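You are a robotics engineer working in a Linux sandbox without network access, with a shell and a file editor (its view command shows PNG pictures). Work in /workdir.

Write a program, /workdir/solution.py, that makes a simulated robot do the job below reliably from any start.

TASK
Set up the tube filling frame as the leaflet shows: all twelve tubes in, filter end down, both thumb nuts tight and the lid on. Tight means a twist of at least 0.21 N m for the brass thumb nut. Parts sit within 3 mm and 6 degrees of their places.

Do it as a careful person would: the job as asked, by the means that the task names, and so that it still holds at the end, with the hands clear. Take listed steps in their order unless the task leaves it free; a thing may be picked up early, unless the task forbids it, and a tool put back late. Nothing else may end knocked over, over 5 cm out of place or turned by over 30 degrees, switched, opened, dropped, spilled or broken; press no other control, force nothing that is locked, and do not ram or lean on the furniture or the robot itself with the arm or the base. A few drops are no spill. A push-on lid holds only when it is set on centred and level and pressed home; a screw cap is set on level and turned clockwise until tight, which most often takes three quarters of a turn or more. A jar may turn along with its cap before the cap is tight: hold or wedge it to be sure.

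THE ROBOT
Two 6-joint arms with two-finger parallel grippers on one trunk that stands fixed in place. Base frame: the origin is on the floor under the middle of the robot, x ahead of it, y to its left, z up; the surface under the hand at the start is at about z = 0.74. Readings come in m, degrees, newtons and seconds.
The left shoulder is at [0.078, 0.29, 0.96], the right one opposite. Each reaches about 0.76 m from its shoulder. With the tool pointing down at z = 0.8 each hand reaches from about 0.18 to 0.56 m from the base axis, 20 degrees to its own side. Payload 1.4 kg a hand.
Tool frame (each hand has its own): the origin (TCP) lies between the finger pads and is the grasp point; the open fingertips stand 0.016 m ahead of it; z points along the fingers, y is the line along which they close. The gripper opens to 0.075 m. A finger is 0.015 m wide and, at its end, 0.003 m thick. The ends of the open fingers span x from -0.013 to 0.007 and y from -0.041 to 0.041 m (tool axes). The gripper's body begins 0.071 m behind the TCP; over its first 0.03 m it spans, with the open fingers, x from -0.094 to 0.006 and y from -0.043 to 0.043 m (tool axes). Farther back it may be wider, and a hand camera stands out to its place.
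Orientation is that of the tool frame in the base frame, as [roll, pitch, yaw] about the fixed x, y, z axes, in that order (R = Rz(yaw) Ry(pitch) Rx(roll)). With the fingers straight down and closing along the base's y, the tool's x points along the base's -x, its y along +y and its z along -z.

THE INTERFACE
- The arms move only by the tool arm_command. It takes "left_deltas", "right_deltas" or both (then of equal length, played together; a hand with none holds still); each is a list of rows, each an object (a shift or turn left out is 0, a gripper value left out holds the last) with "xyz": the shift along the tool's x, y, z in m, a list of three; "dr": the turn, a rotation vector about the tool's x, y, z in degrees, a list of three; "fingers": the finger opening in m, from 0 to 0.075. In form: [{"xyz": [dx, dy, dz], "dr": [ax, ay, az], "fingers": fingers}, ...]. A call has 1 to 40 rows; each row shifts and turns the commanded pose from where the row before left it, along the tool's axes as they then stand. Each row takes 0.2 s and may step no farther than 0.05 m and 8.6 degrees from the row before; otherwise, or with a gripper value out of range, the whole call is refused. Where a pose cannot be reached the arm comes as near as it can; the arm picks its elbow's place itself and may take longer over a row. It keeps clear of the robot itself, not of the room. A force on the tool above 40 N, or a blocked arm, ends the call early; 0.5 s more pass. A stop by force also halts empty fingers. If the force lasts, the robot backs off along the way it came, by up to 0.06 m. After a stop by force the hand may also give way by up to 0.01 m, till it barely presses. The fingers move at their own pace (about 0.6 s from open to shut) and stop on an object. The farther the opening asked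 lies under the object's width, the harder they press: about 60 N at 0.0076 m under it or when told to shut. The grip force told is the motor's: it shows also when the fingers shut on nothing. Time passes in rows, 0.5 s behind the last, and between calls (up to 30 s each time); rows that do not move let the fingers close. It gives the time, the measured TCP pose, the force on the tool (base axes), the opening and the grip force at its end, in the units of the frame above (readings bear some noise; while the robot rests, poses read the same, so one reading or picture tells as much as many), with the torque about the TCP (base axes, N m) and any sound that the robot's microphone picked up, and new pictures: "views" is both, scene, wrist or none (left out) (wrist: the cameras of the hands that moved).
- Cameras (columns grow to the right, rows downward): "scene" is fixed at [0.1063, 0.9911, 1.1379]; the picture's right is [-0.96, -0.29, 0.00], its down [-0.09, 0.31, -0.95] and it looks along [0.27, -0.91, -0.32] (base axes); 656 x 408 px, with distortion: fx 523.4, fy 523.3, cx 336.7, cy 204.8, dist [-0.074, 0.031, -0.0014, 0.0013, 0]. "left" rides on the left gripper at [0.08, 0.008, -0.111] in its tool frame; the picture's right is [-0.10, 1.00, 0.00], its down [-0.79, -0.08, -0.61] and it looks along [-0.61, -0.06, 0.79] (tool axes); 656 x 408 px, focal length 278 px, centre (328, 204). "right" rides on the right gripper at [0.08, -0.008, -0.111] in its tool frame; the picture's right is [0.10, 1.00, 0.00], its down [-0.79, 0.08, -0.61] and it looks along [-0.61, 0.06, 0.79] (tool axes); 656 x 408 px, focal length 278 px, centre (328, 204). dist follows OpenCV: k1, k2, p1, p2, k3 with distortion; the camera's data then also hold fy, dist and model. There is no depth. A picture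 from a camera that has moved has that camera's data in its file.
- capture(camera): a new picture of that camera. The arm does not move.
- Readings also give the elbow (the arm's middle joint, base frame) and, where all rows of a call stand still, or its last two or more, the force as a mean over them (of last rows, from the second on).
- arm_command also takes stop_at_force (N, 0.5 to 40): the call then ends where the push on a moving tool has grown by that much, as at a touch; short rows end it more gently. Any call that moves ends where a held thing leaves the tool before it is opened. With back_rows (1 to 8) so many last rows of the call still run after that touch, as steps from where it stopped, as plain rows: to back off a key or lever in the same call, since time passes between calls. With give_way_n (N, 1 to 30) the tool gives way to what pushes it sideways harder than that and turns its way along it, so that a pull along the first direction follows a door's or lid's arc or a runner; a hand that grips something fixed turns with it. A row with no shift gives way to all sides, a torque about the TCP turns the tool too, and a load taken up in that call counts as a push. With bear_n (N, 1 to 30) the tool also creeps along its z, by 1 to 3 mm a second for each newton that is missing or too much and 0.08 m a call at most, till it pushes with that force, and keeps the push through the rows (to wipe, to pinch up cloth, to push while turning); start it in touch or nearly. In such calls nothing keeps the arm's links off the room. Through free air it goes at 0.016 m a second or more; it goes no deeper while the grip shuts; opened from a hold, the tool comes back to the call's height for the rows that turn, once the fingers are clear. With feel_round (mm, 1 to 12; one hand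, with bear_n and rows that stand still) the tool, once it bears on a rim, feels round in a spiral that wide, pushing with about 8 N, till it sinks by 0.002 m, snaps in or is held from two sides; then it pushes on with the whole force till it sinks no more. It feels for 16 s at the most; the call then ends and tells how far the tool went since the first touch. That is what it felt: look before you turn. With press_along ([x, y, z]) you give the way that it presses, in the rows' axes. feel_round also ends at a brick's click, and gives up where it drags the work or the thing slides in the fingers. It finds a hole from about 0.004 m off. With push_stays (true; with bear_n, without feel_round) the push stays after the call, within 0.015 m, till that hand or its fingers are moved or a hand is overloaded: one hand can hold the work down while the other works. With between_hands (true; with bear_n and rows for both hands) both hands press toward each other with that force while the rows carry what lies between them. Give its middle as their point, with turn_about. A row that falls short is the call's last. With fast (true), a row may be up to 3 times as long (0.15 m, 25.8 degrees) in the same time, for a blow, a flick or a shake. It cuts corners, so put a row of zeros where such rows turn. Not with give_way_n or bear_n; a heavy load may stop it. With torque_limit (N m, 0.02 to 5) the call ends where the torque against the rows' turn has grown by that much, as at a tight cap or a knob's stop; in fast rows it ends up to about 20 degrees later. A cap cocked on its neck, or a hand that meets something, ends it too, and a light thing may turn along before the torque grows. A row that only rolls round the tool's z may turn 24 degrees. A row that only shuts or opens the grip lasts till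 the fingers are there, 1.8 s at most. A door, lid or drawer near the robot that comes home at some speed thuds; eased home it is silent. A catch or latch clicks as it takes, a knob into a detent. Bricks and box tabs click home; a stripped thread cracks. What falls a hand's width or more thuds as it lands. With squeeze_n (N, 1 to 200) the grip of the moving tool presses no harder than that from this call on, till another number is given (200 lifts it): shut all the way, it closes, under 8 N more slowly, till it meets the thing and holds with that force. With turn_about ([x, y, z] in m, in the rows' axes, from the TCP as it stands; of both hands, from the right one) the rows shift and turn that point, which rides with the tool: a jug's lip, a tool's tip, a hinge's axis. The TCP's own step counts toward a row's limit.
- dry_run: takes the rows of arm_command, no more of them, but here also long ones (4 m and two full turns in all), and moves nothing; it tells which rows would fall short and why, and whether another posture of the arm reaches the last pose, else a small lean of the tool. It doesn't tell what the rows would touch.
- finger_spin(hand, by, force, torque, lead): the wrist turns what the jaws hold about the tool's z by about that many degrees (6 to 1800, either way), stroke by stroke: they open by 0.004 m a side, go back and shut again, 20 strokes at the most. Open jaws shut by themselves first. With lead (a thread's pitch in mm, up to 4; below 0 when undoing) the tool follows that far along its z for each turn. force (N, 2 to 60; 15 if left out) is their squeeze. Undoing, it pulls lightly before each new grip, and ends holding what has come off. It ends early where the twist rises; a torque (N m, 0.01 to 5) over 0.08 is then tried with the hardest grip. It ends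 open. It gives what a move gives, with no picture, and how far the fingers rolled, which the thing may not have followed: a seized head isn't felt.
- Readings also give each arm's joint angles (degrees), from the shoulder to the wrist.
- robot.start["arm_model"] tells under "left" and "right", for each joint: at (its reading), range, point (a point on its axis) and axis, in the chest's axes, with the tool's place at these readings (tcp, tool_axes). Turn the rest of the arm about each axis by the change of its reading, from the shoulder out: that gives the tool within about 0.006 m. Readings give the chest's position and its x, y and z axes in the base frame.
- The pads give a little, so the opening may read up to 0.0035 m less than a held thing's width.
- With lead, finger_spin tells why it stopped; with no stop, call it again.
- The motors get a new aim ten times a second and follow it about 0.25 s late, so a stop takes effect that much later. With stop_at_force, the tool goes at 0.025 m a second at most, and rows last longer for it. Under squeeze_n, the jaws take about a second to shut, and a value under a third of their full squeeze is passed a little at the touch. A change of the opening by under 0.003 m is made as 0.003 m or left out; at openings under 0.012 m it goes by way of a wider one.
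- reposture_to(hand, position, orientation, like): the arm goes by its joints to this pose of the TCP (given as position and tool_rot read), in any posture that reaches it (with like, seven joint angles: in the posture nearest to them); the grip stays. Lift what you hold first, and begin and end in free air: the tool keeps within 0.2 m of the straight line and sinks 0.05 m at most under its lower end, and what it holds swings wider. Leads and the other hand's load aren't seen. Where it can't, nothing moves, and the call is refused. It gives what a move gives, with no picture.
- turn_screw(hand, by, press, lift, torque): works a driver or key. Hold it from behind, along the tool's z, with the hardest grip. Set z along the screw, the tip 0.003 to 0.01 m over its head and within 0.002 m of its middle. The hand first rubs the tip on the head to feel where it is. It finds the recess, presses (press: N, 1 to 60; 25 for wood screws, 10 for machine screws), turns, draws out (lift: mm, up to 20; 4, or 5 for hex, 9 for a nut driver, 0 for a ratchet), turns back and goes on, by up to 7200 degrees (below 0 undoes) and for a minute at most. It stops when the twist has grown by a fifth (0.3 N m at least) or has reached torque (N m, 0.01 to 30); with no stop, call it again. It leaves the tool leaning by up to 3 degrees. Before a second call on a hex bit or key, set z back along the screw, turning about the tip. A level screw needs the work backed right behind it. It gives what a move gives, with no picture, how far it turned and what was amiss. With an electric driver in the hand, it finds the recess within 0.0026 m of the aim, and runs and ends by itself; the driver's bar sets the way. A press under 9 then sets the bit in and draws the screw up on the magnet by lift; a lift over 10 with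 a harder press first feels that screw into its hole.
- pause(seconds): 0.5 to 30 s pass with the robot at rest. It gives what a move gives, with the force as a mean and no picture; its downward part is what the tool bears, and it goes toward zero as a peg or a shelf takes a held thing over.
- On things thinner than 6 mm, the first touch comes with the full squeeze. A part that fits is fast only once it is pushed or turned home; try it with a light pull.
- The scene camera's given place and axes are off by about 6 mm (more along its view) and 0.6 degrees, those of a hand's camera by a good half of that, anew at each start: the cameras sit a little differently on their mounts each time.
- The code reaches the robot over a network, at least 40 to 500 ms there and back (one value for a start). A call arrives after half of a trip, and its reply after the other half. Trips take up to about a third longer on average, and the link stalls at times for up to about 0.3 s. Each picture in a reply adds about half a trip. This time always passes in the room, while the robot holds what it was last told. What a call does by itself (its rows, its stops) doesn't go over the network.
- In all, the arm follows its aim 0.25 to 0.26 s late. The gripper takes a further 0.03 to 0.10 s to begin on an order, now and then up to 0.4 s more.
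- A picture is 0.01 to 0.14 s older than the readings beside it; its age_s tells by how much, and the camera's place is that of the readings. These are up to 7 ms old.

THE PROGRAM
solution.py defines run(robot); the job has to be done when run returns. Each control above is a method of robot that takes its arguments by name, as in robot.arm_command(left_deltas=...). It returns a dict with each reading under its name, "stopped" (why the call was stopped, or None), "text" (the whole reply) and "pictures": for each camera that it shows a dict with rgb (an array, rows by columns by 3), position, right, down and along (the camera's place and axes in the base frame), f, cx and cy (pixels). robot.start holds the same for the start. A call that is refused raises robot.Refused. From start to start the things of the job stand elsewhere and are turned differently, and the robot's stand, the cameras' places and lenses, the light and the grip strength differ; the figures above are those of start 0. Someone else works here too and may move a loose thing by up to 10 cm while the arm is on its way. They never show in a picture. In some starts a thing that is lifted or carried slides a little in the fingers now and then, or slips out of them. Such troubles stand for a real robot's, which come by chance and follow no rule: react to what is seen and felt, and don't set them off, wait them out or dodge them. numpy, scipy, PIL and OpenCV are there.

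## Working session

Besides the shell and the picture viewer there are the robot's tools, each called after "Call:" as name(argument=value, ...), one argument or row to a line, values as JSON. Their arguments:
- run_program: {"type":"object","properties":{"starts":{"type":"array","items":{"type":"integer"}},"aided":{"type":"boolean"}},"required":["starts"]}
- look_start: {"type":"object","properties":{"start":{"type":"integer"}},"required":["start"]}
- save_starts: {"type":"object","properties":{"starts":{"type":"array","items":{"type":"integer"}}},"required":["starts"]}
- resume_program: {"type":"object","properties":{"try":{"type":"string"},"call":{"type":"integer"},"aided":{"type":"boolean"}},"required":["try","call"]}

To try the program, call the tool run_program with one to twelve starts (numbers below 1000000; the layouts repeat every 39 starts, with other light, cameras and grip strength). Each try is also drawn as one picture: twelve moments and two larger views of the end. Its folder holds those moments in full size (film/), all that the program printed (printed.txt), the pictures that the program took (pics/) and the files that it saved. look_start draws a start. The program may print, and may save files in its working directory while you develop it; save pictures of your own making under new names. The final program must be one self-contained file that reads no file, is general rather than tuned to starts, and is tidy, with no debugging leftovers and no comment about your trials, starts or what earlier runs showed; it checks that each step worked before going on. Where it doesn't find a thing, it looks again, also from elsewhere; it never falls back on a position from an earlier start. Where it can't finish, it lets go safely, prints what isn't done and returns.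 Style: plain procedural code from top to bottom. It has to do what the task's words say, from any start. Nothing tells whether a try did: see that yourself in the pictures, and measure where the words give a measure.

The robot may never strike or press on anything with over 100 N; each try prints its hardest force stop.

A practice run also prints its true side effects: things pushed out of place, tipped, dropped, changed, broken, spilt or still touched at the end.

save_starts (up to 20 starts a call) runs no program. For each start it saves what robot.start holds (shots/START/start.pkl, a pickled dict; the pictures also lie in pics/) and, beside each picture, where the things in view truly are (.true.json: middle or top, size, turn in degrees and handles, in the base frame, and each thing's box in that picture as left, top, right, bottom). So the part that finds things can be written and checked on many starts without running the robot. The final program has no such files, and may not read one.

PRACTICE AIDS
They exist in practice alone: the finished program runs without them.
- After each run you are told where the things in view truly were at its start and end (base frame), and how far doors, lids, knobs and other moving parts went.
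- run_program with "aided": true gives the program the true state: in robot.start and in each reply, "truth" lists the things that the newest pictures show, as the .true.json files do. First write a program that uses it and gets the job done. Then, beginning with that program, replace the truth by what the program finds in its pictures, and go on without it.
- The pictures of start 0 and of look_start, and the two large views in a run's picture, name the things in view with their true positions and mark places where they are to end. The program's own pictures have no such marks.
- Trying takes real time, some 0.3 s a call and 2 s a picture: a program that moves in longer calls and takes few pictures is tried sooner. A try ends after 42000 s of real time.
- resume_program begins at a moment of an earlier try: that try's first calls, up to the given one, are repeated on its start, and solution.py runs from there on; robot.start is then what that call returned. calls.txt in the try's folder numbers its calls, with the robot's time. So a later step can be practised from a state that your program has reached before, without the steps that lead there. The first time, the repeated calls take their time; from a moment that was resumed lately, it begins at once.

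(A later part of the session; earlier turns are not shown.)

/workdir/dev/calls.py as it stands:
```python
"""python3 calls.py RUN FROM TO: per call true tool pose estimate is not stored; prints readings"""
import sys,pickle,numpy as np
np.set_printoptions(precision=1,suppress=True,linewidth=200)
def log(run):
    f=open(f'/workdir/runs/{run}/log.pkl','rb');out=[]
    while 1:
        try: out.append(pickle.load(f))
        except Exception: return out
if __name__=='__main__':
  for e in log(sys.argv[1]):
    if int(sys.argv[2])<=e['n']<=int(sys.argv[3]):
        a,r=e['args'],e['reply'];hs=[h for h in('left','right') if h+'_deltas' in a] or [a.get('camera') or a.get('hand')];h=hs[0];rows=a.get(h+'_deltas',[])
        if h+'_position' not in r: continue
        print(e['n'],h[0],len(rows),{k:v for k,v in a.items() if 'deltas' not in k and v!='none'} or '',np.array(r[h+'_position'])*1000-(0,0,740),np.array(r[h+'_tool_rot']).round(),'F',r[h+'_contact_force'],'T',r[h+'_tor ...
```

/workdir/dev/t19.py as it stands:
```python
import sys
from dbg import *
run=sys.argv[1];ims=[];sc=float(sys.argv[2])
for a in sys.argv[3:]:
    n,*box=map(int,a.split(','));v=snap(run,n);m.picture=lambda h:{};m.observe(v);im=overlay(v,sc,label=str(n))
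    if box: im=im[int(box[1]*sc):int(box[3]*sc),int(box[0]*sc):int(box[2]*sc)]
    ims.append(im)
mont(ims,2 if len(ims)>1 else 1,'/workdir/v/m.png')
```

```bash
cd /workdir/dev; export PYTHONPATH=.:$PYTHONPATH; python3 calls.py 062_start1198 93 111 | cut -c1-190; python3 t19.py 062_start1198 1 31 32 33 35; sed -n '/^def line/,$p' ../src/c_space.py
```

```text
93 r 6 {'squeeze_n': 200} [550.4  85.   23.6] [ 177.   46. -120.] F [3.5, 0.8, 1.3] T [0.06, 0.01, 0.03] o52.1 59.2 
94 r 5  [555.7  86.4  42.2] [ 178.   46. -120.] F [4.5, 2.8, -3.9] T [-0.04, -0.05, 0.04] o52.1 59.0 
95 r 8 {'views': 'wrist'} [559.1  86.7 119. ] [ 179.   48. -119.] F [-1.9, -0.1, -3.7] T [-0.02, -0.01, -0.09] o52.1 59.3 
96 r 17 {'views': 'wrist'} [368.  -39.2 196.2] [ 176.   46. -130.] F [3.6, 2.1, -0.4] T [-0.02, 0.16, -0.02] o52.1 59.1 
97 l 17 {'views': 'wrist'} [311.3 149.4 306.5] [178.  42. 132.] F [2.4, -1.1, 1.2] T [0.05, 0.03, 0.06] o0.0 45.7 
98 r 8  [369.2 -40.3 181.9] [ 177.   46. -129.] F [-0.8, -0.1, 1.6] T [-0.1, 0.08, 0.01] o52.1 58.9 
99 r 5  [367.1 -38.9 176.5] [ 177.   46. -128.] F [1.2, 0.6, -0.2] T [-0.12, 0.11, -0.09] o52.1 58.9 
100 r 4  [369.3 -39.3 177.2] [ 177.   46. -129.] F [-3.3, -2.3, -1.4] T [-0.05, -0.01, 0.04] o52.1 58.9 
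103 r 4  [369.9 -40.5 178.3] [ 176.   46. -129.] F [0.0, 2.4, -4.3] T [-0.05, -0.07, -0.04] o52.1 59.3 
105 r 11 {'views': 'wrist'} [368.6 -41.9 160.3] [ 176.   45. -129.] F [-0.8, -0.4, 1.4] T [-0.12, 0.07, 0.0] o55.0 58.6 
107 r 19 {'stop_at_force': 28} [367.6 -40.4 142.3] [ 176.   46. -130.] F [-5.9, -5.6, 3.6] T [0.25, -0.24, -0.02] o55.0 59.3 stopped in row 8 (right hand): the force
108 r 7  [341.2 -68.  173. ] [ 174.   35. -131.] F [1.1, 1.2, -30.0] T [-0.05, 0.05, 0.04] o55.0 59.1 
109 l 2  [311.1 149.3 306.4] [178.  42. 132.] F [-0.1, 0.5, -0.1] T [0.01, 0.01, 0.02] o0.0 45.2 
110 r 19 {'views': 'wrist'} [340.8 -67.5 172.1] [ 175.   38. -132.] F [0.3, -2.0, -19.4] T [-0.2, 0.18, -0.03] o55.0 59.4 
111 l 7 {'views': 'wrist'} [331.7 156.3 250.7] [-180.   44.  153.] F [0.1, -0.6, 1.1] T [0.02, 0.09, -0.09] o0.0 45.8 
def line(start, end, step=3 * DEG):
    return np.linspace(start, end, 2 + int(abs(end - start).max() / step))


def straight(hand, start, end):
    """Joint angles along a straight way of the tool."""
    step = to_step(inverse(start) @ end)
    count = 2 + int(length(step[3:]) / 8 + length(step[:3]) / (3 * DEG))
    return true_joints(hand, np.array([start @ to_pose(share * step) for share in np.linspace(0, 1, count)]))


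def way_out(hand, pose, points, maps, level):
    """The way from a pose up into free air, as joint angles.

    Where it has to, it bends toward the shoulder or back along the fingers; a narrow way may also bend aside.
    """
    rises, room = np.arange(0, 240, 8), min(0, joint_room(hand, true_joints(hand, pose)))
    rooms = (room - 0.2 * DEG, max(room - 2.5 * DEG, -3.5 * DEG))
    inward, slants = (SHOULDER[hand] - pose)[:3, 3], np.array((45, -45, 90, -90) if level == 1 else ())
    backs = unit(np.vstack([inward, -pose[:3, 2], apply(turn(2, slants * DEG), inward)])[:, :2])
    bends = ((0, 0), (0.25, 40), (0.25, 16), (0.7, 40), (0.7, 16), (1.5, 40), (0.7, 0), (0.7, 72))
    for least_room, back, (slope, knee) in itertools.product(rooms, backs, bends):
        angles = true_joints(hand, shift(*np.outer(back, slope * np.maximum(rises - knee, 0)), rises) @ pose)
        angles = angles[np.cumprod(joint_room(hand, angles) > least_room) > 0]
        free = np.flatnonzero(crowding(hand, angles, points, maps, level) == 0)
        if len(free) and not (slope and crowding(hand, angles[1 + knee // 8:free[0] + 1], points, maps, 0).any()):
            return angles[:free[0] + 1]
    return None


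def connect(hand, start, end, points, maps, level):
    """Legs in joint space from one free posture to another, found by growing a random tree from each."""
    least_gap = min(60, *arm_gap(hand, np.array([start, end])) - 1)

    def free(first, second):
        angles = line(first, second, 2 * DEG)
        return all((crowding(hand, some, points, maps, level) == 0).all() and (arm_gap(hand, some) > least_gap).all()
                   for some in (angles[::-5], angles))

    def nearest(tree, angles):
        return tree[length((np.array([way[-1] for way in tree]) - angles) * (1, 1, 1, 0.6, 0.5, 0.3)).argmin()]

    trees, random = ([[start]], [[end]]), np.random.default_rng(0)
    way = [start, end] if free(start, end) else None
    for attempt in range(0 if way else 900):
        target = start + random.uniform(-0.2, 1.2) * (end - start) + random.normal((0, -0.4, 0, 0, 0, 0), 0.3)
        target[3] = np.pi - random.uniform(-10, 55) * DEG - target[1] - target[2]
        branch = nearest(trees[attempt % 2], target)
        target = branch[-1] + (target - branch[-1]) * min(1, random.uniform(0.1, 0.9) / length(target - branch[-1]))
        if joint_room(hand, target) > 5 * DEG and free(branch[-1], target):
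            trees[attempt % 2].append(branch + [target])
            other = nearest(trees[1 - attempt % 2], target)
            if free(target, other[-1]):
                way = (branch + [target] + other[::-1])[::-1 if attempt % 2 else 1]
                break
    legs = []
    while way and len(way) > 1:
        last = next((i for i in range(len(way) - 1, 1, -1) if free(way[0], way[i])), 1)
        legs, way = legs + [line(way[0], way[last])], way[last:]
    return legs


def load_points(hand, opening):
    """Points of a hand and of what it holds, in the tool's frame."""
    held = [apply(S["pose"][name], part_points(name)) for name in children(hand)]
    return np.vstack([hand_points(hand, opening)] + held)


def escape(hand):
    """For a hand with no plain way up: the steepest of many short joint moves that end in free air."""
    maps, points, start = obstacles(), load_points(hand, S["opening"][hand]), angles_now(hand)
    legs = np.linspace(start, start + S["random"].normal(0, (3, 8, 12, 8, 3, 3), (3000, 6)) * DEG, 10, axis=1)
    rooms = joint_room(hand, legs)
    legs = legs[(rooms.min(1) > min(rooms[0, 0], 0) - 0.2 * DEG) & (rooms[:, -1] > 2 * DEG)]
    steps = apply(tool_poses(hand, legs[:, 1]), points[::20]) - apply(tool(hand), points[::20])
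    for leg in legs[np.argsort(-unit(steps)[..., 2].min(1))]:
        if crowding(hand, leg[-1:], points, maps, 1)[0] == 0:
            touching, gaps = crowding(hand, leg, points, maps, 0), arm_gap(hand, leg)
            if touching.max() == touching[0] and gaps.min() > min(60, gaps[0] - 1):
                return leg
    raise RuntimeError(f"no free air over the {hand} hand")


def ways(hand, poses, opening):
    """For wide margins and then for narrow ones: the ways out of these poses, with what is needed to join them."""
    maps, points = obstacles(), load_points(hand, opening)
    for level in (2, 1):
        legs = [way_out(hand, pose, points, maps, level) for pose in poses]
        if all(leg is not None for leg in legs):
            yield legs, (points, maps, level)


def above(hand, pose, opening):
    """The nearest pose in free air over this one."""
    for (leg,), _ in ways(hand, [pose], opening):
        return tool_poses(hand, leg[-1])
    raise RuntimeError(f"no free air over the {hand} hand's goal")


def route(hand, goal, opening):
    """Legs in joint space that take the hand and its load out, across and down to a pose."""
    for (out, back), space in ways(hand, (tool(hand), goal), opening):
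        across = connect(hand, out[-1], back[-1], *space)
        if across:
            return [out] + across + [back[::-1]]
    raise RuntimeError(f"no free way for the {hand} hand")
```

View /workdir/v/m.png

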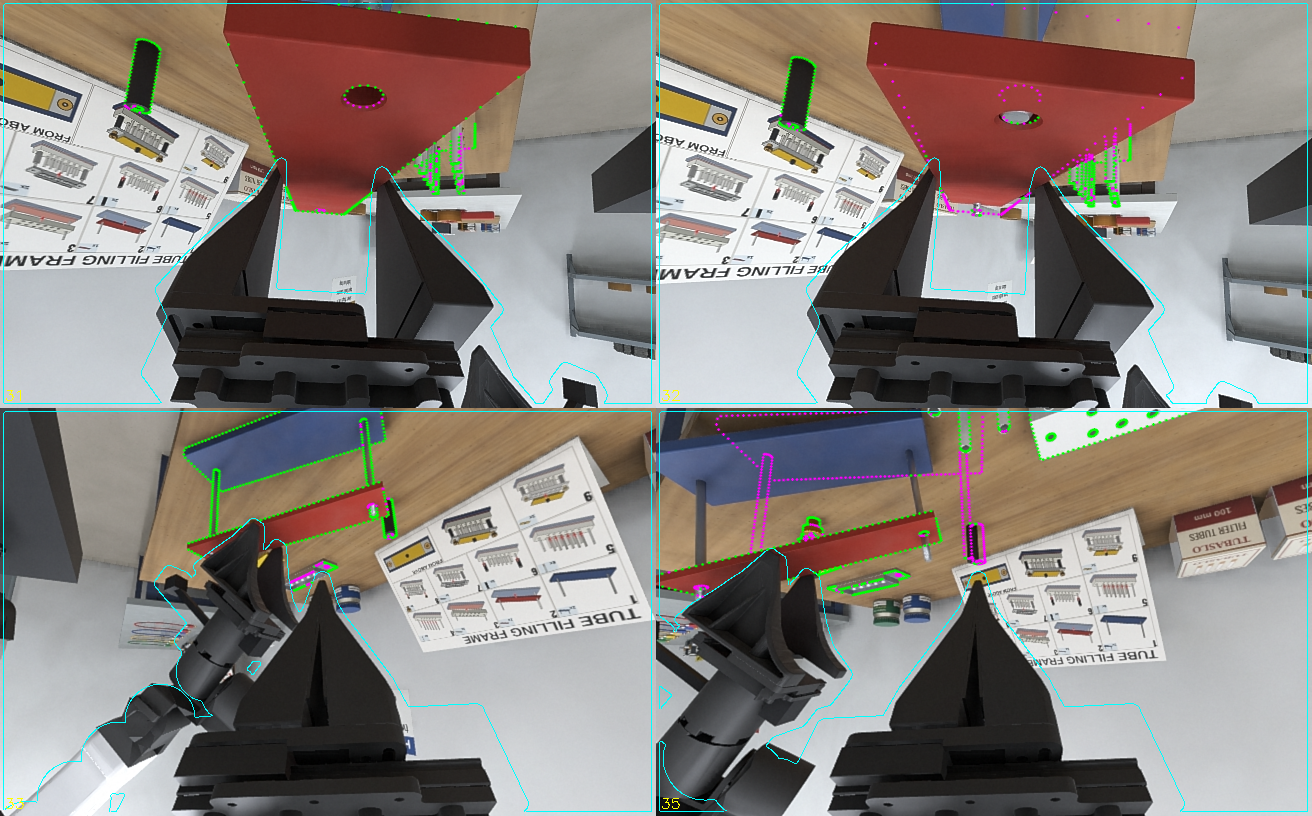

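```bash
cd /workdir; ls; wc -l src/*.py
```

```text
chk.py
dev
pics
runs
shots
solution.py
src
start0
tab.py
truth.py
v
   344 src/a_core.py
   533 src/b_see.py
   253 src/c_space.py
   235 src/d_move.py
   450 src/e_plan.py
   188 src/f_watch.py
   382 src/g_job.py
   138 src/h_end.py
  2523 total
```

```bash
cd /workdir; grep -n "^def " src/d_move.py src/f_watch.py src/g_job.py src/h_end.py src/e_plan.py
```

```text
src/d_move.py:8:def pointing(x, y, z, yaw, tilt=0, lean=0):
src/d_move.py:13:def control(name, **arguments):
src/d_move.py:21:def command(hand, aims, fingers=None, look=False, **options):
src/d_move.py:43:def picture(hand, pictures=()):
src/d_move.py:49:def set_fingers(hand, opening, rows=2, look=False, **options):
src/d_move.py:53:def timed(hand, leg, speed):
src/d_move.py:67:def drive(hand, readings, bias=None, rest=1, **options):
src/d_move.py:81:def droop(hand, joints):
src/d_move.py:86:def learn_bias(hand):
src/d_move.py:92:def follow(hand, legs, speeds=40, afresh=False, **options):
src/d_move.py:101:def slide(hand, goal, speed=12, **options):
src/d_move.py:106:def travel(hand, goal, opening=None, look=False):
src/d_move.py:120:def rise(hand, look=False):
src/d_move.py:127:def levers(hand, point):
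src/d_move.py:134:def bear(hand, force, point=(0, 0, 0)):
src/d_move.py:141:def touches(hand):
src/d_move.py:145:def creep(hand, point, miss):
src/d_move.py:156:def settle(hand, goal, point=(0, 0, 0), within=1.0, turned=1.5):
src/d_move.py:173:def park(hand):
src/d_move.py:186:def fit_all(view, names):
src/d_move.py:190:def missing():
src/d_move.py:194:def pin_room(name):
src/d_move.py:201:def survey():
src/f_watch.py:7:def bulk(view, name):
src/f_watch.py:17:def agreement(view, name):
src/f_watch.py:23:def off_centre(view, name):
src/f_watch.py:28:def refit(view, name, deviations, frame=None, slid=0, witnesses=()):
src/f_watch.py:49:def refit_held(view, name):
src/f_watch.py:63:def observe(view):
src/f_watch.py:90:def viewpoint(hand, points, owners, across):
src/f_watch.py:126:def look_at(points, owners=(), hands=SIDE, across=None):
src/f_watch.py:135:def look_at_part(name):
src/f_watch.py:139:def forget(name):
src/f_watch.py:146:def confirm(name):
src/f_watch.py:155:def search(name):
src/f_watch.py:174:def locate(name):
src/f_watch.py:180:def clear_doubts():
src/g_job.py:7:def make_room(hand, poses):
src/g_job.py:15:def approach(hand, name, offset, opening):
src/g_job.py:28:def come_down(hand, goal, within=1.2, heights=(12,)):
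src/g_job.py:40:def grip(hand, name, firmly=False):
src/g_job.py:50:def pick(hand, name, grasp):
src/g_job.py:71:def check_hold(hand, name, view):
src/g_job.py:81:def let_go(hand, name, parent, pose, deviations):
src/g_job.py:89:def put_on_table(hand, name, onward, keep_clear=None):
src/g_job.py:107:def hole_points(name):
src/g_job.py:112:def seat_errors(name, seat):
src/g_job.py:118:def line_up(hand, name, seat, height, nudge):
src/g_job.py:130:def watch_over(hand, name, seat):
src/g_job.py:143:def thread(hand, name, seat):
src/g_job.py:167:def put_in_frame(hand, name):
src/g_job.py:195:def tow(name, post, way, path):
src/g_job.py:228:def haul(hand, stretch, lifting):
src/g_job.py:244:def draw_in(name):
src/g_job.py:277:def set_aside(name, onward, keep_clear):
src/g_job.py:285:def tow_or_clear(name, moves, blockers):
src/g_job.py:294:def bring_in(name):
src/g_job.py:310:def station_base():
src/g_job.py:318:def advance(name):
src/g_job.py:337:def free_hand(hand):
src/g_job.py:347:def recover():
src/g_job.py:352:def set_down_strays(wanted=()):
src/g_job.py:360:def persist(step, *arguments):
src/g_job.py:380:def next_tube():
src/h_end.py:12:def stroke_plan(name):
src/h_end.py:29:def nut_gap(name):
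src/h_end.py:33:def swing(hand, name, tools, end, speed=40, **options):
src/h_end.py:41:def stroke(hand, name, tools, enough=None):
src/h_end.py:69:def run_down(hand, name, tools):
src/h_end.py:78:def tighten(name):
src/h_end.py:102:def assemble(done):
src/h_end.py:117:def withdraw(hand):
src/h_end.py:127:def run(robot):
src/e_plan.py:20:def gripping(x, lowest, yaw, tilt, lean=0):
src/e_plan.py:27:def grasp_table(part):
src/e_plan.py:60:def grasps_on(name):
src/e_plan.py:65:def symmetries(name):
src/e_plan.py:69:def spun(name, poses, grasps):
src/e_plan.py:74:def pose_costs(hand, poses, opening=0, maps=None):
src/e_plan.py:89:def table_costs(hand, name, poses, grasps, maps=None):
src/e_plan.py:96:def seat_costs(hand, name, seats, grasps, maps):
src/e_plan.py:106:def free_seats(name):
src/e_plan.py:117:def seat_poses(name):
src/e_plan.py:125:def seated(name):
src/e_plan.py:129:def nearer_hand(name):
src/e_plan.py:133:def in_batches(rate, items):
src/e_plan.py:138:def best(costs):
src/e_plan.py:142:def pick_costs(name, maps):
src/e_plan.py:147:def grasp_poses(name, grasp, spin):
src/e_plan.py:152:def holds_on(name):
src/e_plan.py:158:def direct_plan(name):
src/e_plan.py:167:def grasp_costs(name):
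src/e_plan.py:171:def onward_costs(name):
src/e_plan.py:178:def outline_points(name):
src/e_plan.py:183:def table_spots(name, lying, keep_clear):
src/e_plan.py:198:def stage_plan(name, holds, onward, keep_clear=None, lying=False):
src/e_plan.py:231:def relay_plan(name, onward, keep_clear=None):
src/e_plan.py:244:def pinch_plan(name):
src/e_plan.py:264:def station_costs(poses):
src/e_plan.py:288:def tow_poses(name):
src/e_plan.py:299:def tow_hold(name, start, end, maps):
src/e_plan.py:314:def tow_step(name, states, posts, ways):
src/e_plan.py:327:def tow_plan(name, goal_costs, proven):
src/e_plan.py:381:def tow_ends(post, path):
src/e_plan.py:385:def tow_cost(name, post, path, maps):
src/e_plan.py:394:def first_sound_plan(name, plans, loose, proven):
src/e_plan.py:415:def fetch_plan(name):
src/e_plan.py:432:def swept(name, moves, margin):
src/e_plan.py:440:def reach_to(name):
src/e_plan.py:444:def lane_to(name):
```

```bash
cd /workdir; cat src/g_job.py
```

```text
# ---------------------------------------------------------------- handling

MISHAPS = (RuntimeError, LookupError, ValueError)
SQUEEZE = {"base": 200, "pad": 200, "block": 200, "tray": 200, "tube": 22, "sleeve": 20, "nut": 20, "lid": 20}


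def make_room(hand, poses):
    """Note where a hand is going to work, and park the other one if it is near."""
    angles = true_joints(hand, np.vstack([shift(0, 0, 60) @ np.array(poses), poses]))
    S["posture"] = hand, angles[len(poses)]
    if arm_gap(hand, np.vstack([line(angles_now(hand), angles[0]), angles])).min() < 50:
        park(OTHER[hand])


def approach(hand, name, offset, opening):
    """Go over a pose given on a part, and look. Gives whether the part is still as it was thought to be."""
    expected, root = where(name), S["parent"][name] or name
    make_room(hand, [expected @ offset])
    view = observe(travel(hand, above(hand, expected @ offset, opening), opening, look=True))
    if not view["shown"] & {name, root}:
        locate(root)
        make_room(hand, [expected @ offset])
        travel(hand, above(hand, expected @ offset, opening), opening)
    points = part_points(name)
    return length(apply(where(name), points) - apply(expected, points)).max() < 8


def come_down(hand, goal, within=1.2, heights=(12,)):
    """Go down to a pose by stages. A touch within the last few mm counts as being there."""
    travel(hand, shift(0, 0, heights[0]) @ goal)
    for height, lower in zip(heights, heights[1:] + (0,)):
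        settle(hand, shift(0, 0, height) @ goal, within=within)
        slide(hand, shift(0, 0, lower) @ goal, 6, rest=2)
    for _ in range(2):
        miss = (goal - tool(hand))[:3, 3]
        if (miss[2] < -1.2 or length(miss[:2]) > 2 * within) and not (touches(hand) and length(miss) < 4.5):
            creep(hand, (0, 0, 0), miss * (0.6, 0.6, 1 if miss[2] < 0 else 0.5))


def grip(hand, name, firmly=False):
    """Shut the fingers, and check by their opening that the part is between them."""
    set_fingers(hand, 0, 6, squeeze_n=200 if firmly else SQUEEZE[kind(name)])
    if not -4.5 < S["opening"][hand] - WIDTH[kind(name)] < 3 + 12 * abs(tool(hand)[2, 1]):
        gap = S["opening"][hand]
        S["doubted"].add(name)
        set_fingers(hand, OPENING[kind(name)], 4)
        raise RuntimeError(f"the fingers met {gap:.0f} mm instead of the {kind(name)}")


def pick(hand, name, grasp):
    """Take a part and lift it clear. Gives whether it was still there to be taken.

    For one that lies on its side, the fingertips go right down to the table.
    """
    taking, holding = grasp
    if not approach(hand, name, taking, OPENING[kind(name)]):
        return False
    goal = shift(0, 0, -4 * toppled(where(name))) @ where(name) @ taking
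    come_down(hand, goal, heights=(30, 8) if kind(name) in ("tube", "sleeve") else (14,))
    grip(hand, name)
    held = inverse(holding) @ taking @ inverse(tool(hand)) @ where(name)
    held[1, 3] -= (held @ holding)[1, 3]
    lean = abs(np.arcsin(taking[2, 1])) / DEG
    set_pose(name, hand, tool(hand) @ held, spread((1 + lean / 4, 1, 1 + lean / 4), (1, 0.7, 1 + lean / 4)), tool(hand))
    S["hold"][name] = holding
    slide(hand, shift(0, 0, 30 if kind(name) == "tube" else 15) @ tool(hand), 8, afresh=MASS[kind(name)] > 0.1)
    check_hold(hand, name, rise(hand, look=True))
    return True


def check_hold(hand, name, view):
    """Check by the opening and by a picture that a part is in the hand; in doubt, the other hand has a look."""
    if S["opening"][hand] < WIDTH[kind(name)] - 5:
        raise RuntimeError(f"the {kind(name)} has slipped out")
    if name not in observe(view)["shown"] | view["hidden"] and name not in look_at_part(name)["shown"]:
        S["doubted"].add(name)
        raise RuntimeError(f"the {kind(name)} doesn't sit in the hand as it should")
    return view


def let_go(hand, name, parent, pose, deviations):
    """Open the fingers, draw back and look. Till the part shows at this pose, it is in doubt."""
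    set_pose(name, parent, pose, deviations)
    S["doubted"].add(name)
    set_fingers(hand, OPENING[kind(name)] - 3 * (name in TUBES), 4)
    observe(rise(hand, look=True))


def put_on_table(hand, name, onward, keep_clear=None):
    """Set a held part down. One that hangs askew is set down as it was taken, which brings it level."""
    holds, as_meant = holds_on(name)
    costs = np.array([IMPOSSIBLE * (name in S["doubted"]), 1 if as_meant else 6])
    _, _, hold, spot = stage_plan(name, {hand: (holds, costs)}, onward, keep_clear)
    if spot is None:
        raise RuntimeError(f"no room to set the {kind(name)} down")
    make_room(hand, [spot @ holds[hold]])
    view = travel(hand, above(hand, spot @ holds[hold], S["opening"][hand]), look=True)
    if hold and not as_meant:
        set_pose(name, hand, tool(hand) @ inverse(holds[hold]), spread(3, 3))
    else:
        observe(view)
    come_down(hand, shift(0, 0, -1) @ spot @ inverse(S["pose"][name]), 1.5)
    reached = flat(*where(name)[:2, 3], heading(where(name) @ inverse(spot))) @ shift(*-spot[:2, 3]) @ spot
    let_go(hand, name, None, reached, on_table(2, 2))


def hole_points(name):
    """The points of a part that have to meet a post or a hole."""
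    return np.array([(x, 0.0, 0.0) for x in (POSTS if name in LONG_PARTS + ("lid",) else (0,))])


def seat_errors(name, seat):
    """How far a held part's hole points are from its seat: sideways and upward."""
    misses = apply(where(name), hole_points(name)) - apply(where(SEATS[kind(name)][0]) @ seat, hole_points(name))
    return length(misses[:, :2]).max(), misses[:, 2].max()


def line_up(hand, name, seat, height, nudge):
    """Bring a held part over its seat, by pictures of both hands."""
    for attempt in range(5):
        goal = shift(*nudge, height) @ where(SEATS[kind(name)][0]) @ seat @ inverse(S["pose"][name])
        if settle(hand, goal, S["pose"][name][:3, 3], 0.7, 0.5 if len(hole_points(name)) > 1 else 1.2) and attempt > 0:
            return
        if attempt < 4:
            check_hold(hand, name, picture(hand))
        if attempt == 0:
            watch_over(hand, name, seat)


def watch_over(hand, name, seat):
    """Look at a held part and its seat with the other hand, across the line of sight of the hand that holds it."""
    support, _, _, depth = SEATS[kind(name)]
    heights = (-75, -35, 0, 20) if name in LONG_PARTS else (-5, 5, 15, 25, 35)
    round_about = [(x, y, depth + z) for z in heights for x, y in ((-7, 0), (7, 0), (0, -7), (0, 7))]
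    points = apply(where(support) @ seat, (hole_points(name)[:, None] + round_about).reshape(-1, 3))
    across = points.mean(0) - (tool(hand) @ S["mount"][hand])[:3, 3]
    view = look_at(points, ("base", support, name), [OTHER[hand]], across)
    if not view["shown"] & {"base", support}:
        locate("base")
    return view


def thread(hand, name, seat):
    """Start a held part onto its posts or into its hole; where it stands on the edge, lift it and try beside."""
    depth = SEATS[kind(name)][3]
    push = min(depth + 1, 12 if name in LONG_PARTS else 9)
    lead = S["lead"].setdefault((hand, kind(name)), 0.4 * unit((where(name) - SHOULDER[hand])[:2, 3]))
    for attempt in range(12):
        nudge = 0.4 * np.sqrt(max(attempt - 2, 0)) * np.array([np.cos(2.4 * attempt), np.sin(2.4 * attempt)])
        line_up(hand, name, seat, depth + 3.5, nudge + lead)
        sink = seat_errors(name, seat)[1] - depth + push
        view = slide(hand, shift(0, 0, -sink) @ tool(hand), 2.5, rest=2, look=True)
        loosen(name, spread((1, 1.5, 1), (1.5, 0.4, 1.5)), tool(hand))
        check_hold(hand, name, view)
        watch_over(hand, name, seat)
        sideways, height = seat_errors(name, seat)
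        if sideways < 3.5 and height < depth - 0.55 * push:
            lead *= 0.9
            return
        lead[:] = np.clip(lead - 0.3 * (where(name) - where(SEATS[kind(name)][0]) @ seat)[:2, 3].clip(-2, 2), -1.5, 1.5)
        slide(hand, shift(0, 0, depth + 6 - height) @ tool(hand), 4, afresh=True)
        loosen(name, spread(1, (1, 0.4, 1)), tool(hand))
    S["doubted"].add(name)
    raise RuntimeError(f"the {kind(name)} doesn't go onto its place")


def put_in_frame(hand, name):
    """Seat a held part. Gives False if this hold doesn't allow it."""
    support, _, _, depth = SEATS[kind(name)]
    holds, as_meant = holds_on(name)
    costs, drops = seat_costs(hand, name, seat_poses(name), holds[:1 + as_meant], obstacles())
    costs[:, 1:] += 1
    if (costs.min() >= IMPOSSIBLE or name in S["doubted"]) and name not in TUBES:
        return False
    place, _, spin = best(costs)
    seat, drop = free_seats(name)[place] @ symmetries(name)[spin], drops[best(costs)]

    def goal(height):
        return shift(0, 0, height) @ where(support) @ seat @ inverse(S["pose"][name])

    make_room(hand, [goal(0), goal(depth)])
    view = check_hold(hand, name, travel(hand, above(hand, goal(depth + 8), S["opening"][hand]), look=True))
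    if S["failures"]:
        look_at_part(name)
    if not view["shown"] & {"base", support}:
        watch_over(hand, name, seat)
    travel(hand, goal(depth + 8))
    thread(hand, name, seat)
    press = 6 if name == "lid" else 1
    slide(hand, shift(0, 0, drop - press - seat_errors(name, seat)[1]) @ tool(hand), 5, stop_at_force=28)
    let_go(hand, name, support, where(support) @ seat, spread(0.8 if kind(name) == "tube" else 0.3, (0.4, 0.4, 1.5)))
    return True


def tow(name, post, way, path):
    """Tow a flat part by a fingertip in its post hole, or the base by its post."""
    maps = obstacles(family(name))
    path = tow_cost(name, post, path, maps)[1]
    start, end = tow_ends(post, path)
    _, hand, hold = tow_hold(name, start, end, maps)
    if hand is None:
        raise RuntimeError(f"no hand can tow the {kind(name)}")
    hold = inverse(where(name)) @ hold
    make_room(hand, [shift(*(end - start)) @ where(name) @ hold])
    if not approach(hand, name, shift(0, 0, 6) @ hold, OPENING["base"] * (name == "base")):
        return
    begin_at = where(name) @ hold
    if name == "base":
        come_down(hand, begin_at)
        grip(hand, name)
    else:
        come_down(hand, shift(*-way, 2) @ begin_at, 0.8, (5,))
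        slide(hand, shift(*begin_at[:2, 3] - way - tool(hand)[:2, 3], -9) @ tool(hand), 3)
    try:
        haul(hand, end - start + 3 * way * (name != "base"), name == "base")
    finally:
        gone = (tool(hand) - begin_at)[:2, 3]
        pose = flat(*path[int(np.clip(gone @ way / TOW_STEP + 0.5, 0, len(path) - 1))])
        set_pose(name, None, shift(*start + gone - apply(pose, (post, 0, 0))[:2]) @ pose, on_table(8, 14))
        if name == "base":
            set_fingers(hand, OPENING["base"], 4)
    if name != "base":
        slide(hand, shift(0, 0, 22) @ tool(hand), 6, afresh=True)
    if name not in observe(rise(hand, look=True))["shown"]:
        locate(name)


def haul(hand, stretch, lifting):
    """Walk the hand over a level stretch, lifting the end of what it grips or else pressing its fingertip in."""
    start, distance, way = tool(hand), length(stretch), unit(stretch)
    bear(hand, np.array((0, 0, 6) if lifting else (*3 * way, -3)))
    if lifting and (tool(hand) - start)[2, 3] < 7:
        bear(hand, np.array((0, 0, 8.5)))
    marks = [-np.inf] * 3 + [0]
    while marks[-1] < distance - 5 and marks[-1] > marks[-4] + 8:
        goal = shift(*min(distance, marks[-1] + 25) * way, 3 if lifting else (tool(hand) - start)[2, 3]) @ start
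        slide(hand, goal, 8, rest=0)
        marks.append((tool(hand) - start)[:2, 3] @ way)
    if lifting:
        slide(hand, shift(0, 0, (start - tool(hand))[2, 3]) @ tool(hand), 8, rest=0)
    bear(hand, np.zeros(3))


def draw_in(name):
    """Bring a nut in from beyond the usual grasps. The hand lies on its side and pinches the rim of the head.

    The nut hangs askew in this pinch, so the fingers open by stages. They leave it with the head midway between them.
    """
    _, hand, hold, stretch = pinch_plan(name)
    if hand is None:
        raise RuntimeError("the nut is out of reach")
    back = shift(*25 * unit(stretch))
    if not approach(hand, name, inverse(where(name)) @ back @ upright(name) @ hold, PINCH_OPENING):
        return
    come_down(hand, back @ upright(name) @ hold)
    observe(picture(hand))
    start = upright(name) @ hold
    slide(hand, start, 3, rest=2)
    settle(hand, start, (1, 0, 16), 1.2)
    try:
        set_fingers(hand, 0, 6, squeeze_n=SQUEEZE["nut"])
        if not 9 < S["opening"][hand] < 16:
            raise RuntimeError("the fingers have missed the nut's rim")
        for step in ((0, 0, 5), (*stretch, 5), (*stretch, 1)):
            slide(hand, shift(*step) @ start, 4, rest=2)
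    finally:
        for opening in (16, PINCH_OPENING):
            set_fingers(hand, opening, 4)
        gone = (tool(hand) - start)[:2, 3]
        set_pose(name, None, shift(*gone) @ where(name), on_table(2, 6))
        settle(hand, shift(*gone + 3 * unit(stretch), 1) @ start, (1, 0, 16), 1.2)
        slide(hand, back @ shift(*gone, 2) @ start, 5)
    if name not in observe(rise(hand, look=True))["shown"]:
        locate(name)


def set_aside(name, onward, keep_clear):
    """Move a part out of an area. Gives whether a hand can do that."""
    _, hand, grasp = relay_plan(name, onward, keep_clear)
    if hand and pick(hand, name, grasp):
        put_on_table(hand, name, onward, keep_clear)
    return hand is not None


def tow_or_clear(name, moves, blockers):
    """Take the first step of a plan of tows: set aside what is in its way, else tow."""
    onward, margin = (grasp_costs, 60) if name == "base" else (onward_costs, 25)
    if not blockers:
        tow(name, *moves[0])
    elif not any(set_aside(other, onward(other), swept(name, moves, margin)) for other in blockers):
        raise RuntimeError(f"the way of the {name} can't be cleared")


def bring_in(name):
    """One step toward having a part in reach that no hand can take where it is."""
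    moves, blockers = fetch_plan(name) if name in LONG_PARTS else ([], [])
    if moves:
        return tow_or_clear(name, moves, blockers)
    lane, neighbours = lane_to(name)
    if any(set_aside(other, onward_costs(other), lane) for other in neighbours):
        return
    if neighbours and reach_to(neighbours[0]) < reach_to(name) - 30:
        bring_in(neighbours[0])
    elif name in NUTS and not toppled(where(name)):
        draw_in(name)
    else:
        raise RuntimeError(f"the {kind(name)} is out of reach")


def station_base():
    """One step toward having the base where the hands can work on it. Gives whether it is there."""
    moves, blockers = tow_plan("base", station_costs, lambda pose, maps: 0)
    if moves:
        tow_or_clear("base", moves, blockers)
    return not moves


def advance(name):
    """One step toward having a part in the frame. Gives whether it is there."""
    if seated(name):
        return True
    hand = carrier(name)
    if hand:
        if not put_in_frame(hand, name):
            put_on_table(hand, name, onward_costs(name))
        return False
    cost, hand, grasp = direct_plan(name)
    if cost >= IMPOSSIBLE:
        _, hand, grasp = relay_plan(name, onward_costs(name))
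    if hand:
        pick(hand, name, grasp)
    else:
        bring_in(name)
    return False


def free_hand(hand):
    """After a mishap: give up what has left the fingers, and bring the hand into free air."""
    for name in children(hand):
        if S["opening"][hand] < WIDTH[kind(name)] - 5 or "left the tool" in (S["reply"]["stopped"] or ""):
            forget(name)
    if not children(hand) and 3 < S["opening"][hand] < 60 and S["reply"][hand + "_finger_force"] > 3:
        set_fingers(hand, S["opening"][hand] + 12, 4)
    rise(hand)


def recover():
    for hand in sorted(SIDE, key=children, reverse=True):
        free_hand(hand)


def set_down_strays(wanted=()):
    """Set down what the hands hold, other than these parts. Gives whether there was anything."""
    strays = [name for hand in SIDE for name in children(hand) if name not in wanted]
    for name in strays:
        put_on_table(carrier(name), name, grasp_costs(name))
    return bool(strays)


def persist(step, *arguments):
    """Repeat a step till it tells that it is done, recovering from mishaps and making sure of parts in doubt."""
    S["failures"], shaken = [], False
    for _ in range(40):
        try:
            if shaken:
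                recover()
            shaken = False
            clear_doubts()
            if not set_down_strays(arguments) and step(*arguments):
                return
        except MISHAPS as mishap:
            print("Trying again:", mishap)
            shaken = True
            S["failures"].append(S["posture"])
            if len(S["failures"]) > 7:
                raise
    raise RuntimeError("the work doesn't come to an end")


def next_tube():
    shoulder = SHOULDER[nearer_hand("rack")][:3, 3]
    return min((name for name in TUBES if not seated(name)), key=lambda name: length(where(name)[:3, 3] - shoulder))
```

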